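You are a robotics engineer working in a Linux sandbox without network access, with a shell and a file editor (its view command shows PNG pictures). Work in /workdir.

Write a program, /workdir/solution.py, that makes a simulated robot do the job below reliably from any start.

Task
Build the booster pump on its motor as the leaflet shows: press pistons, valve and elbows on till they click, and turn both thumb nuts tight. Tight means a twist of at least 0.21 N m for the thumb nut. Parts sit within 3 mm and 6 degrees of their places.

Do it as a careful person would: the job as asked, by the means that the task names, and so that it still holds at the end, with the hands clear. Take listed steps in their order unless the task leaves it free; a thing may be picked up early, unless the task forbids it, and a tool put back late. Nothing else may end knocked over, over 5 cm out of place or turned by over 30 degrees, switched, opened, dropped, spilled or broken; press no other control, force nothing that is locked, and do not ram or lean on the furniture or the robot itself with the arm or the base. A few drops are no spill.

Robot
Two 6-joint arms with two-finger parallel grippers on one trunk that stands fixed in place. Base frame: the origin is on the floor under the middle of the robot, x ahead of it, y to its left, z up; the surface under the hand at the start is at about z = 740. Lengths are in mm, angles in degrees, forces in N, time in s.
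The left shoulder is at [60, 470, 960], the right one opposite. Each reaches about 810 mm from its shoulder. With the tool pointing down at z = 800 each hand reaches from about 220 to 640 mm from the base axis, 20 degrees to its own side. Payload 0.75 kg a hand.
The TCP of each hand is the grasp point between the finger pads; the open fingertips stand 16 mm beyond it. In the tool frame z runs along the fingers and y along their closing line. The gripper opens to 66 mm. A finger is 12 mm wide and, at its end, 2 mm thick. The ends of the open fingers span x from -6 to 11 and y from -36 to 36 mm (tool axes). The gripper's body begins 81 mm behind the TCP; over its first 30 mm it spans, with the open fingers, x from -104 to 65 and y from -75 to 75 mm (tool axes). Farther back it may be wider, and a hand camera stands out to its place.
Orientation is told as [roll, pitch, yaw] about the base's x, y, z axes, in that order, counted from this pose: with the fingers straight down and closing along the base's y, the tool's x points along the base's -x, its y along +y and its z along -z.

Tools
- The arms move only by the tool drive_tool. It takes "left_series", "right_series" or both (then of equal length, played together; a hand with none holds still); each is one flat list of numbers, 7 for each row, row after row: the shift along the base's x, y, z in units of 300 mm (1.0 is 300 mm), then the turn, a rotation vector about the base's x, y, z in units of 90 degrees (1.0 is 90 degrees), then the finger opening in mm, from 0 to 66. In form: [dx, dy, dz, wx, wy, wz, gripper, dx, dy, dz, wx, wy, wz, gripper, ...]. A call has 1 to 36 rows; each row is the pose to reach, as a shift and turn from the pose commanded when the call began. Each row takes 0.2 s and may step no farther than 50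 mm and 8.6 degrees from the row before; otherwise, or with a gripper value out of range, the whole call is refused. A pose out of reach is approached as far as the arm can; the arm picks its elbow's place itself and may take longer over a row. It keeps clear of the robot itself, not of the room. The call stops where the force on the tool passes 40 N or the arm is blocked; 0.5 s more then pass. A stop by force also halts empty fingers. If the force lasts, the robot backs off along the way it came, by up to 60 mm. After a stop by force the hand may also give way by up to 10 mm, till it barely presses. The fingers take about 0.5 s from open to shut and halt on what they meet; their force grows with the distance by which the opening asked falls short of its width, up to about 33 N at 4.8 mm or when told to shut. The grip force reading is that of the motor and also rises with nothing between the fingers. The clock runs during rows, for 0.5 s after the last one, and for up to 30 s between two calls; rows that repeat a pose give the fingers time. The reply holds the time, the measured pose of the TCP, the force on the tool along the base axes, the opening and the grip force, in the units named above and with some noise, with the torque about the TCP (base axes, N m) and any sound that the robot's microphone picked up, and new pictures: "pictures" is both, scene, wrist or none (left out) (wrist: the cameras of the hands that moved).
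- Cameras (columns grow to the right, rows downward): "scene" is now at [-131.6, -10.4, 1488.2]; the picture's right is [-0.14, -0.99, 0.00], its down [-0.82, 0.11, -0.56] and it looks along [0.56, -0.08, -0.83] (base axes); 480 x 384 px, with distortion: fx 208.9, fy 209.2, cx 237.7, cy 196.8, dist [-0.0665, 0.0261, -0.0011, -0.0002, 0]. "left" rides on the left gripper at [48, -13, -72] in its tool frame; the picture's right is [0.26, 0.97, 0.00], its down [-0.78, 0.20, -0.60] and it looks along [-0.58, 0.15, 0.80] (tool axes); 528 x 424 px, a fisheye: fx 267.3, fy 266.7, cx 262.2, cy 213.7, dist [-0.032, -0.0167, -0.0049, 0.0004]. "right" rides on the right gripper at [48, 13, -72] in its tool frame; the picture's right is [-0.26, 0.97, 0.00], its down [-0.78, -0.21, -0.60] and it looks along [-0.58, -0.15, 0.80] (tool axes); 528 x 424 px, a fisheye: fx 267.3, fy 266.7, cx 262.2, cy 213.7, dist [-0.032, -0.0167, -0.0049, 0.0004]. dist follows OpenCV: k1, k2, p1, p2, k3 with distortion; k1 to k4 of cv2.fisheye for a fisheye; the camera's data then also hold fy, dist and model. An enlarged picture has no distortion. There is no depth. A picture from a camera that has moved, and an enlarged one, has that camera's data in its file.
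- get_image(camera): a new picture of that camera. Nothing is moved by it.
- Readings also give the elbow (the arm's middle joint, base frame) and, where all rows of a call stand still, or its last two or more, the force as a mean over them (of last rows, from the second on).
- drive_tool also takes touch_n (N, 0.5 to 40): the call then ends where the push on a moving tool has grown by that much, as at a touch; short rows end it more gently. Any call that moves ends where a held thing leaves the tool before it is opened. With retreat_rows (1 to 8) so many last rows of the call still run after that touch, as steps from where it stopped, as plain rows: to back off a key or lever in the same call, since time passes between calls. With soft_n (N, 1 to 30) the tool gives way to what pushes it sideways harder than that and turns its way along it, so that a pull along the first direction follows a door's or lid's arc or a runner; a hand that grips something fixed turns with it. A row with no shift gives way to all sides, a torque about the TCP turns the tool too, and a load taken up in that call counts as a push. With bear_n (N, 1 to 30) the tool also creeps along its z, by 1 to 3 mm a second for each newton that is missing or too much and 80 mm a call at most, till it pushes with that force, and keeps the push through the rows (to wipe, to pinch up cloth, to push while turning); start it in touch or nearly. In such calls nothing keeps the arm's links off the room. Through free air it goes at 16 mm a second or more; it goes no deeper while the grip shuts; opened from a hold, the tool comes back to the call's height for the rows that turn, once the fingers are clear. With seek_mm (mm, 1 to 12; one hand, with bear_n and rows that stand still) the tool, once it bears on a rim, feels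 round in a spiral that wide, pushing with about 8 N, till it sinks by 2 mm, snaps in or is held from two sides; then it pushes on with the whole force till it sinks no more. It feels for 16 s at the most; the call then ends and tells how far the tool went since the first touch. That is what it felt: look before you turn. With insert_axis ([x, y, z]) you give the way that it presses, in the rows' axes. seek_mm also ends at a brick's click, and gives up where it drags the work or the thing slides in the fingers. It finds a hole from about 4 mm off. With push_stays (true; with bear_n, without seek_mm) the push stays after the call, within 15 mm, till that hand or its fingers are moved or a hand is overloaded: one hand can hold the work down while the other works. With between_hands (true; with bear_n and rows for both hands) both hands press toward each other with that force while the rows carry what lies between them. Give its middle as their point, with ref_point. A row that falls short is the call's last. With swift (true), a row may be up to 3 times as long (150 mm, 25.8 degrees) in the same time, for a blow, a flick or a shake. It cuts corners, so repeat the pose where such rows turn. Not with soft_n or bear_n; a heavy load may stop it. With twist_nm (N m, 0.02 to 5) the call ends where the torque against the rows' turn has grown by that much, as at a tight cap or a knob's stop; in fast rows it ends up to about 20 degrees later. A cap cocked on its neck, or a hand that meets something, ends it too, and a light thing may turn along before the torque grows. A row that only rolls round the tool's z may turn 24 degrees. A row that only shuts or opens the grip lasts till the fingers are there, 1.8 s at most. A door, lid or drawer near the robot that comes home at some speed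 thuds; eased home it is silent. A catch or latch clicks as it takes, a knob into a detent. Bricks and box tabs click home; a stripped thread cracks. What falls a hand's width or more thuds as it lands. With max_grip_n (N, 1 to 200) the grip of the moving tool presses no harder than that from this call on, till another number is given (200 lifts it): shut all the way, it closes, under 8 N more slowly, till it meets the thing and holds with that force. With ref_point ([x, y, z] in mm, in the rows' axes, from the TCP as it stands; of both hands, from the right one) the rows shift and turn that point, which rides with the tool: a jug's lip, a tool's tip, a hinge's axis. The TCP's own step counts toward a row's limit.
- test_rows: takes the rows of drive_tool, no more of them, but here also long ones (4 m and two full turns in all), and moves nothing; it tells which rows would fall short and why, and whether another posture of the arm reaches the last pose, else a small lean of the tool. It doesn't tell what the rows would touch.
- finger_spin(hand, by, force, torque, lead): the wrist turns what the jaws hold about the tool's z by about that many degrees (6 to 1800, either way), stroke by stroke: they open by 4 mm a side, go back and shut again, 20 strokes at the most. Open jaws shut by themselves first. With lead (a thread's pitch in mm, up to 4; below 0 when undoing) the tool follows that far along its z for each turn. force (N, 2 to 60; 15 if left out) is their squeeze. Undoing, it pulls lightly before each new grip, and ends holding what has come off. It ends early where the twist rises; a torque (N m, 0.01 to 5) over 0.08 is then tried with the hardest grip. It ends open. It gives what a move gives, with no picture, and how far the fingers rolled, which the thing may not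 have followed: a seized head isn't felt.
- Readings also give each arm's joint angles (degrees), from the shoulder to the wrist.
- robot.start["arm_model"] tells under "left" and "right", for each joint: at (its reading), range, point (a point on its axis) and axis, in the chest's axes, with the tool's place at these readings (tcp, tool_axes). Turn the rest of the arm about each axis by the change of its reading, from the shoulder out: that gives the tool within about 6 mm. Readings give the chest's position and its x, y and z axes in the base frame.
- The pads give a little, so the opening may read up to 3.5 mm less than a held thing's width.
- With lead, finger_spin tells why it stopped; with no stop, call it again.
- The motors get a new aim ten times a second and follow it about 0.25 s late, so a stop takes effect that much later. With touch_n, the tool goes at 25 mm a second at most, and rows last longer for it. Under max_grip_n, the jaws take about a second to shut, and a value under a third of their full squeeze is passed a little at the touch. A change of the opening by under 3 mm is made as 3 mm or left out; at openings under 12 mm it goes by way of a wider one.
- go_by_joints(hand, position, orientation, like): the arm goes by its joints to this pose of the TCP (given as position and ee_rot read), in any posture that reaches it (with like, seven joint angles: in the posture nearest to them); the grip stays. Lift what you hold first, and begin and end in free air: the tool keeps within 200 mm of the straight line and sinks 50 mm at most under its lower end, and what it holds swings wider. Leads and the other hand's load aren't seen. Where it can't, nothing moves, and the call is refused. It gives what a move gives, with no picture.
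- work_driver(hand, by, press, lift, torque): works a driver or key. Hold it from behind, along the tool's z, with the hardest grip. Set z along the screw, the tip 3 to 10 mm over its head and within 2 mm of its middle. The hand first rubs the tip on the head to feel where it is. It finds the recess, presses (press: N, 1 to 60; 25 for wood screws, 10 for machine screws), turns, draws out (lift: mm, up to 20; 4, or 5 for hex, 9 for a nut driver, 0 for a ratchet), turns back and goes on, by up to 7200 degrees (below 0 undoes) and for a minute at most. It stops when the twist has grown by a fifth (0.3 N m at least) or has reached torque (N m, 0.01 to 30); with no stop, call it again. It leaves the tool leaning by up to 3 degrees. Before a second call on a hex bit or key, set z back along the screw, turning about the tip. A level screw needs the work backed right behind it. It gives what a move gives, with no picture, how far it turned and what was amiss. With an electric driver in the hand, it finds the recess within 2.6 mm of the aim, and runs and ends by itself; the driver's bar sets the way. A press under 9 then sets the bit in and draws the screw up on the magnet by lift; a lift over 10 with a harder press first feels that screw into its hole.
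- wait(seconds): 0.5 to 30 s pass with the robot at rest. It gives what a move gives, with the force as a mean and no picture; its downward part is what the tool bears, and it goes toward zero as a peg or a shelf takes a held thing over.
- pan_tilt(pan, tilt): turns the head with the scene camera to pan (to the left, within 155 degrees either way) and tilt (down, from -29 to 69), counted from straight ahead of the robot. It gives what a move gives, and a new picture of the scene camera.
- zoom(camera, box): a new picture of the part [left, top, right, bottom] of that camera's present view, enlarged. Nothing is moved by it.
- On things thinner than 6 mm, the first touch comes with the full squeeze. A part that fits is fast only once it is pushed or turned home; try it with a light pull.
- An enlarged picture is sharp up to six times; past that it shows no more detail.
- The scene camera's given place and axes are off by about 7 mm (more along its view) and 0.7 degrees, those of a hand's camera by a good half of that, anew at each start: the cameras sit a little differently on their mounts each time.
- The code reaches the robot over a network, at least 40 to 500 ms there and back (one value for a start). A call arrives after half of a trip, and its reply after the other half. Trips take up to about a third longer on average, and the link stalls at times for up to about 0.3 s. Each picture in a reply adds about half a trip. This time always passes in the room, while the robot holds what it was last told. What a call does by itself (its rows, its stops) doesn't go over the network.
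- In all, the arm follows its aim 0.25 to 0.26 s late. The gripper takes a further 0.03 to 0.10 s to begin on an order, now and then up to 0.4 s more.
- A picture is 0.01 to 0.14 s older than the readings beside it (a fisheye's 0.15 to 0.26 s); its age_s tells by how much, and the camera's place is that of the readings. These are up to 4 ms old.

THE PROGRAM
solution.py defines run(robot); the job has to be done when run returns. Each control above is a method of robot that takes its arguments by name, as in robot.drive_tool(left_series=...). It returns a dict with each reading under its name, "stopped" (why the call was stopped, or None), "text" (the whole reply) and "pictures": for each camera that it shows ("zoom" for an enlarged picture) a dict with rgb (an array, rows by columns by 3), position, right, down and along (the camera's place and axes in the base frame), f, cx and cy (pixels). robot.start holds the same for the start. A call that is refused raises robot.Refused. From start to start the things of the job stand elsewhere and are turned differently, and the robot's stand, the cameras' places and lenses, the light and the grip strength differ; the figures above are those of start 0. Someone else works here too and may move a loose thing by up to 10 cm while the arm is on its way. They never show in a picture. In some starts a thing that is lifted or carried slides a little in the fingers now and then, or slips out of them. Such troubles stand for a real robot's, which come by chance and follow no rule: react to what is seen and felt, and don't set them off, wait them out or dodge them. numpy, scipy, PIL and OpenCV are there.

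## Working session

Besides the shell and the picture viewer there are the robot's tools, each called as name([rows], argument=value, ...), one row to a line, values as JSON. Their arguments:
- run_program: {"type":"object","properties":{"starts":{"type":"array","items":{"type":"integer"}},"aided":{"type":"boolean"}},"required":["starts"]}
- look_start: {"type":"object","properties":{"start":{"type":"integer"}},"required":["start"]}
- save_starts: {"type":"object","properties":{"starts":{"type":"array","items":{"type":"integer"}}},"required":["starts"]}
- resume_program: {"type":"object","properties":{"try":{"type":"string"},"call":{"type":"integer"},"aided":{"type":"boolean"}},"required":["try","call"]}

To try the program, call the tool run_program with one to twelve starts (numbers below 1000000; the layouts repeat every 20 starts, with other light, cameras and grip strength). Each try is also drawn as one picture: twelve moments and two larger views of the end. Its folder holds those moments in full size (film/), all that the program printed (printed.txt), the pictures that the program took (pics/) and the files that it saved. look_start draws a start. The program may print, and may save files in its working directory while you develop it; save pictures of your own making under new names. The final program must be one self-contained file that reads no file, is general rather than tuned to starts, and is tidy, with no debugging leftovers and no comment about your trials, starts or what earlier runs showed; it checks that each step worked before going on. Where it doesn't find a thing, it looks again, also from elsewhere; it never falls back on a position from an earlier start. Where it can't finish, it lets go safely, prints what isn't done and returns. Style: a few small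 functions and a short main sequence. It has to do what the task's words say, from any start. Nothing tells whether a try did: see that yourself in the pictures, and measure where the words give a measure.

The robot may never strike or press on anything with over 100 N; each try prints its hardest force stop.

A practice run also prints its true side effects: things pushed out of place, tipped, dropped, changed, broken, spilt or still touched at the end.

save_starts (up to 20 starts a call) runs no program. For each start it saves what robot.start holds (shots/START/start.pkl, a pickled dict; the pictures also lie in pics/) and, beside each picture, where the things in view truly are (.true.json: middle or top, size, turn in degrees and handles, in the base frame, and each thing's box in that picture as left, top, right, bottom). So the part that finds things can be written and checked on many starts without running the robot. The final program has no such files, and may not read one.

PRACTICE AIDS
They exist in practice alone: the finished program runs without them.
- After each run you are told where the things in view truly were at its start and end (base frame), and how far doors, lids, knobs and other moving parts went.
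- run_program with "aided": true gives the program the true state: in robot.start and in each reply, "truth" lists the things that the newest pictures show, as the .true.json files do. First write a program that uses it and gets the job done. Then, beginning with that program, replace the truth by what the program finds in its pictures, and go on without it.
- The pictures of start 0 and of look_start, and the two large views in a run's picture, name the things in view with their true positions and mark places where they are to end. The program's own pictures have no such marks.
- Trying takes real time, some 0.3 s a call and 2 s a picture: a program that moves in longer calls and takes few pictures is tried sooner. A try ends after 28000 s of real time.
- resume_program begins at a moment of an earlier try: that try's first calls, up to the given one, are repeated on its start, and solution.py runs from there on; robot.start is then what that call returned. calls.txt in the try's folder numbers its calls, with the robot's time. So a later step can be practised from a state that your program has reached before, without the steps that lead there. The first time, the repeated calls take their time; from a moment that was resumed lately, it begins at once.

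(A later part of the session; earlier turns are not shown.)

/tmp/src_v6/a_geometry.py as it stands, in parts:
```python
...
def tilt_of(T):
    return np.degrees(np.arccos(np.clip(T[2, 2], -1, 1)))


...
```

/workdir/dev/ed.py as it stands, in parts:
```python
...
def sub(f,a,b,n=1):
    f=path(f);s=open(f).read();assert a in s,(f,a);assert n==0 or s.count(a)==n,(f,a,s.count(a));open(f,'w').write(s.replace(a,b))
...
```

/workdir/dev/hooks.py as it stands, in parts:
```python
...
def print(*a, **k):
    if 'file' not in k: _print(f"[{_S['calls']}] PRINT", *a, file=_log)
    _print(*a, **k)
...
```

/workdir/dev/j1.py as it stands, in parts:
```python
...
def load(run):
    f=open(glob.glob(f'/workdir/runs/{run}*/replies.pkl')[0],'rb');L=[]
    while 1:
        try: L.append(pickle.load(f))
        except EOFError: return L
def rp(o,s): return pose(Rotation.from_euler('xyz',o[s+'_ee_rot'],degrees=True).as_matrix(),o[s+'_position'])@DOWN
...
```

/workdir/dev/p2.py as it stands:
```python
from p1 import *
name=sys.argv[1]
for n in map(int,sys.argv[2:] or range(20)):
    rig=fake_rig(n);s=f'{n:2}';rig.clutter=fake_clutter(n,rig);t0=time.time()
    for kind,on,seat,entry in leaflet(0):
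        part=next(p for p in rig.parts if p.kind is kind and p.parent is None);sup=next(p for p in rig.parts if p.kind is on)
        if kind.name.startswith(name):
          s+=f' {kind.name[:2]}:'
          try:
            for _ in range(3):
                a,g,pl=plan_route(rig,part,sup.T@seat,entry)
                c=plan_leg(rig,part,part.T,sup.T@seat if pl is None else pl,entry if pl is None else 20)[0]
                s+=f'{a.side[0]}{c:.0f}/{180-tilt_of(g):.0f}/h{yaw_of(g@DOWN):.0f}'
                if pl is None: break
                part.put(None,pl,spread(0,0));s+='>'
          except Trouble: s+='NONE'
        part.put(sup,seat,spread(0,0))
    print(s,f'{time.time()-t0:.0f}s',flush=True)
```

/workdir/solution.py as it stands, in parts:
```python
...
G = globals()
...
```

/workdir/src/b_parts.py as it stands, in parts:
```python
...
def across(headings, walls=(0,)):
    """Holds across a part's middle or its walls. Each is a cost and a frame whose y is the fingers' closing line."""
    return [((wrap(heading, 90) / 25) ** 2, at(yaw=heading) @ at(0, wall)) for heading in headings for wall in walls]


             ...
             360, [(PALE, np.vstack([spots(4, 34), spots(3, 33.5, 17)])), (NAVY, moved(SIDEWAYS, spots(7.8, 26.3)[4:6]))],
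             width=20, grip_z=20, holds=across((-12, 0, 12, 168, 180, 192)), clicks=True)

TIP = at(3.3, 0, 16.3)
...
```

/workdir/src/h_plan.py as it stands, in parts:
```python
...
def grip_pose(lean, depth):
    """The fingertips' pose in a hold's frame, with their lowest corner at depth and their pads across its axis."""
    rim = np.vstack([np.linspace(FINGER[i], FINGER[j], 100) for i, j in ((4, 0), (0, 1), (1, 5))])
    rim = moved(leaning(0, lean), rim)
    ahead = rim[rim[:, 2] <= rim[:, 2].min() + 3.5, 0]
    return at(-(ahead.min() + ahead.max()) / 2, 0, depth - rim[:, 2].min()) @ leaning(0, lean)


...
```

```bash
cd /workdir; cat > dev/t4.py <<'E'
from j1 import *
for run in sys.argv[1:]:
  L=load(run);on=None;rows=[];G=[]
  def flush():
    if len(rows)>8:
        a=np.array(rows);a=a[:-6];print(run,len(a),'lean %.0f'%a[:,2].mean(),'raw %.3f+-%.3f max %.2f'%(a[:,0].mean(),a[:,0].std(),a[:,0].max()),' axis %.3f+-%.3f max %.2f'%(a[:,1].mean(),a[:,1].std(),a[:,1].max()))
    rows.clear()
  for i,(n,kw,o) in enumerate(L):
    for side in ('left','right'):
        r=kw.get(side+'_series')
        if not r: continue
        if kw.get('max_grip_n')==200 and r[-1]==0: G.append(o[side+'_grasp_force']);flush()
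        if 'max_grip_n' in kw: on=kw['max_grip_n']==6;continue
        if on and r[-1]==0 and not o['stopped']:
            T=rp(o,side);lean=180-tilt_of(T);tip=T@TIP@inv(grip_pose(lean,4));d=(T-tip)[:3,3]
            M=o[side+'_torque'][2];rows.append((M,M+np.cross(d,o[side+'_ft_force'])[2]/1000,lean))
  flush();print(run,'grip',np.median(G))
E
dev/py t4.py 040_start79 040_start72 040_start63 037_start29 037_start26 037_start20 040_start66 036_start5 036_start8 036_start12 039_start21 039_start35 039_start46 039_start52
```

```text
040_start79 44 lean 24 raw 0.047+-0.023 max 0.09  axis 0.056+-0.024 max 0.10
040_start79 35 lean 2 raw 0.031+-0.027 max 0.10  axis 0.030+-0.025 max 0.10
040_start79 grip 32.9
040_start72 39 lean 17 raw 0.037+-0.030 max 0.08  axis 0.039+-0.030 max 0.08
040_start72 46 lean 41 raw 0.043+-0.037 max 0.12  axis 0.061+-0.048 max 0.15
040_start72 grip 33.0
040_start63 34 lean 4 raw 0.023+-0.020 max 0.06  axis 0.037+-0.025 max 0.09
040_start63 grip 32.9
037_start29 29 lean 8 raw 0.032+-0.027 max 0.07  axis 0.044+-0.036 max 0.10
037_start29 37 lean 30 raw 0.046+-0.020 max 0.08  axis 0.063+-0.019 max 0.09
037_start29 grip 33.0
037_start26 46 lean 30 raw 0.024+-0.026 max 0.09  axis 0.043+-0.037 max 0.13
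037_start26 grip 32.95
037_start20 29 lean 4 raw 0.030+-0.017 max 0.06  axis 0.034+-0.018 max 0.06
037_start20 26 lean 32 raw 0.036+-0.036 max 0.11  axis 0.046+-0.058 max 0.15
037_start20 grip 33.1
040_start66 grip 29.1
036_start5 grip 29.3
036_start8 10 lean 2 raw 0.033+-0.018 max 0.05  axis 0.032+-0.020 max 0.06
036_start8 grip 27.15
036_start12 grip 30.7
039_start21 grip 28.2
039_start35 grip 32.8
039_start46 grip 32.849999999999994
039_start52 grip 32.8
```

```bash
cd /workdir; cp -r src /tmp/src_v7; cat dev/ed.py; cat > /tmp/e1.py <<'E'
from ed import *
sub('b','holds=across((-12, 0, 12, 168, 180, 192))','holds=across((0, 180))')
E
dev/py /tmp/e1.py; dev/py p2.py elbow
```

```text
import glob
def path(f): return '/workdir/'+f if '/' in f else glob.glob(f'/workdir/src/{f}*.py')[0]
def sub(f,a,b,n=1):
    f=path(f);s=open(f).read();assert a in s,(f,a);assert n==0 or s.count(a)==n,(f,a,s.count(a));open(f,'w').write(s.replace(a,b))
def between(f,a,b,new):
    f=path(f);s=open(f).read();i=s.index(a);j=s.index(b,i+1) if b else len(s);open(f,'w').write(s[:i]+new+s[j:])
 0 el:r2/5/h-0>l2/25/h0 el:r2/5/h-0>l3/30/h0 10s
 1 el:r2/5/h180>l2/15/h180 el:r2/5/h180>l3/15/h180 10s
 2 el:r2/5/h0 el:r3/15/h0 0s
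 3 el:r9/45/h-0 el:r1/0/h180>l2/15/h0 5s
 4 el:r4/30/h0 el:r3/20/h0 0s
 5 el:r6/45/h-0 el:r5/40/h-0 0s
 6 el:r3/25/h0>l4/45/h-0 el:r3/25/h0>l4/45/h-0 5s
 7 el:r3/30/h180 el:r4/35/h180 0s
 8 el:r2/5/h180 el:r2/0/h180 0s
 9 el:r2/15/h180 el:r2/15/h180 0s
10 el:r2/20/h180 el:r2/15/h180 0s
11 el:r2/0/h0 el:r2/5/h-0 0s
12 el:r3/20/h0 el:r3/25/h0 0s
13 el:r2/5/h0 el:r3/20/h0 0s
14 el:r9/45/h180 el:r1/0/h180>l2/20/h-0 5s
15 el:r4/35/h180 el:r4/30/h180 0s
16 el:r6/45/h0 el:r4/35/h0 0s
17 el:r3/25/h0 el:r2/15/h0 0s
18 el:r2/5/h0 el:r2/10/h0 0s
19 el:r2/15/h180 el:r5/35/h180 0s
```

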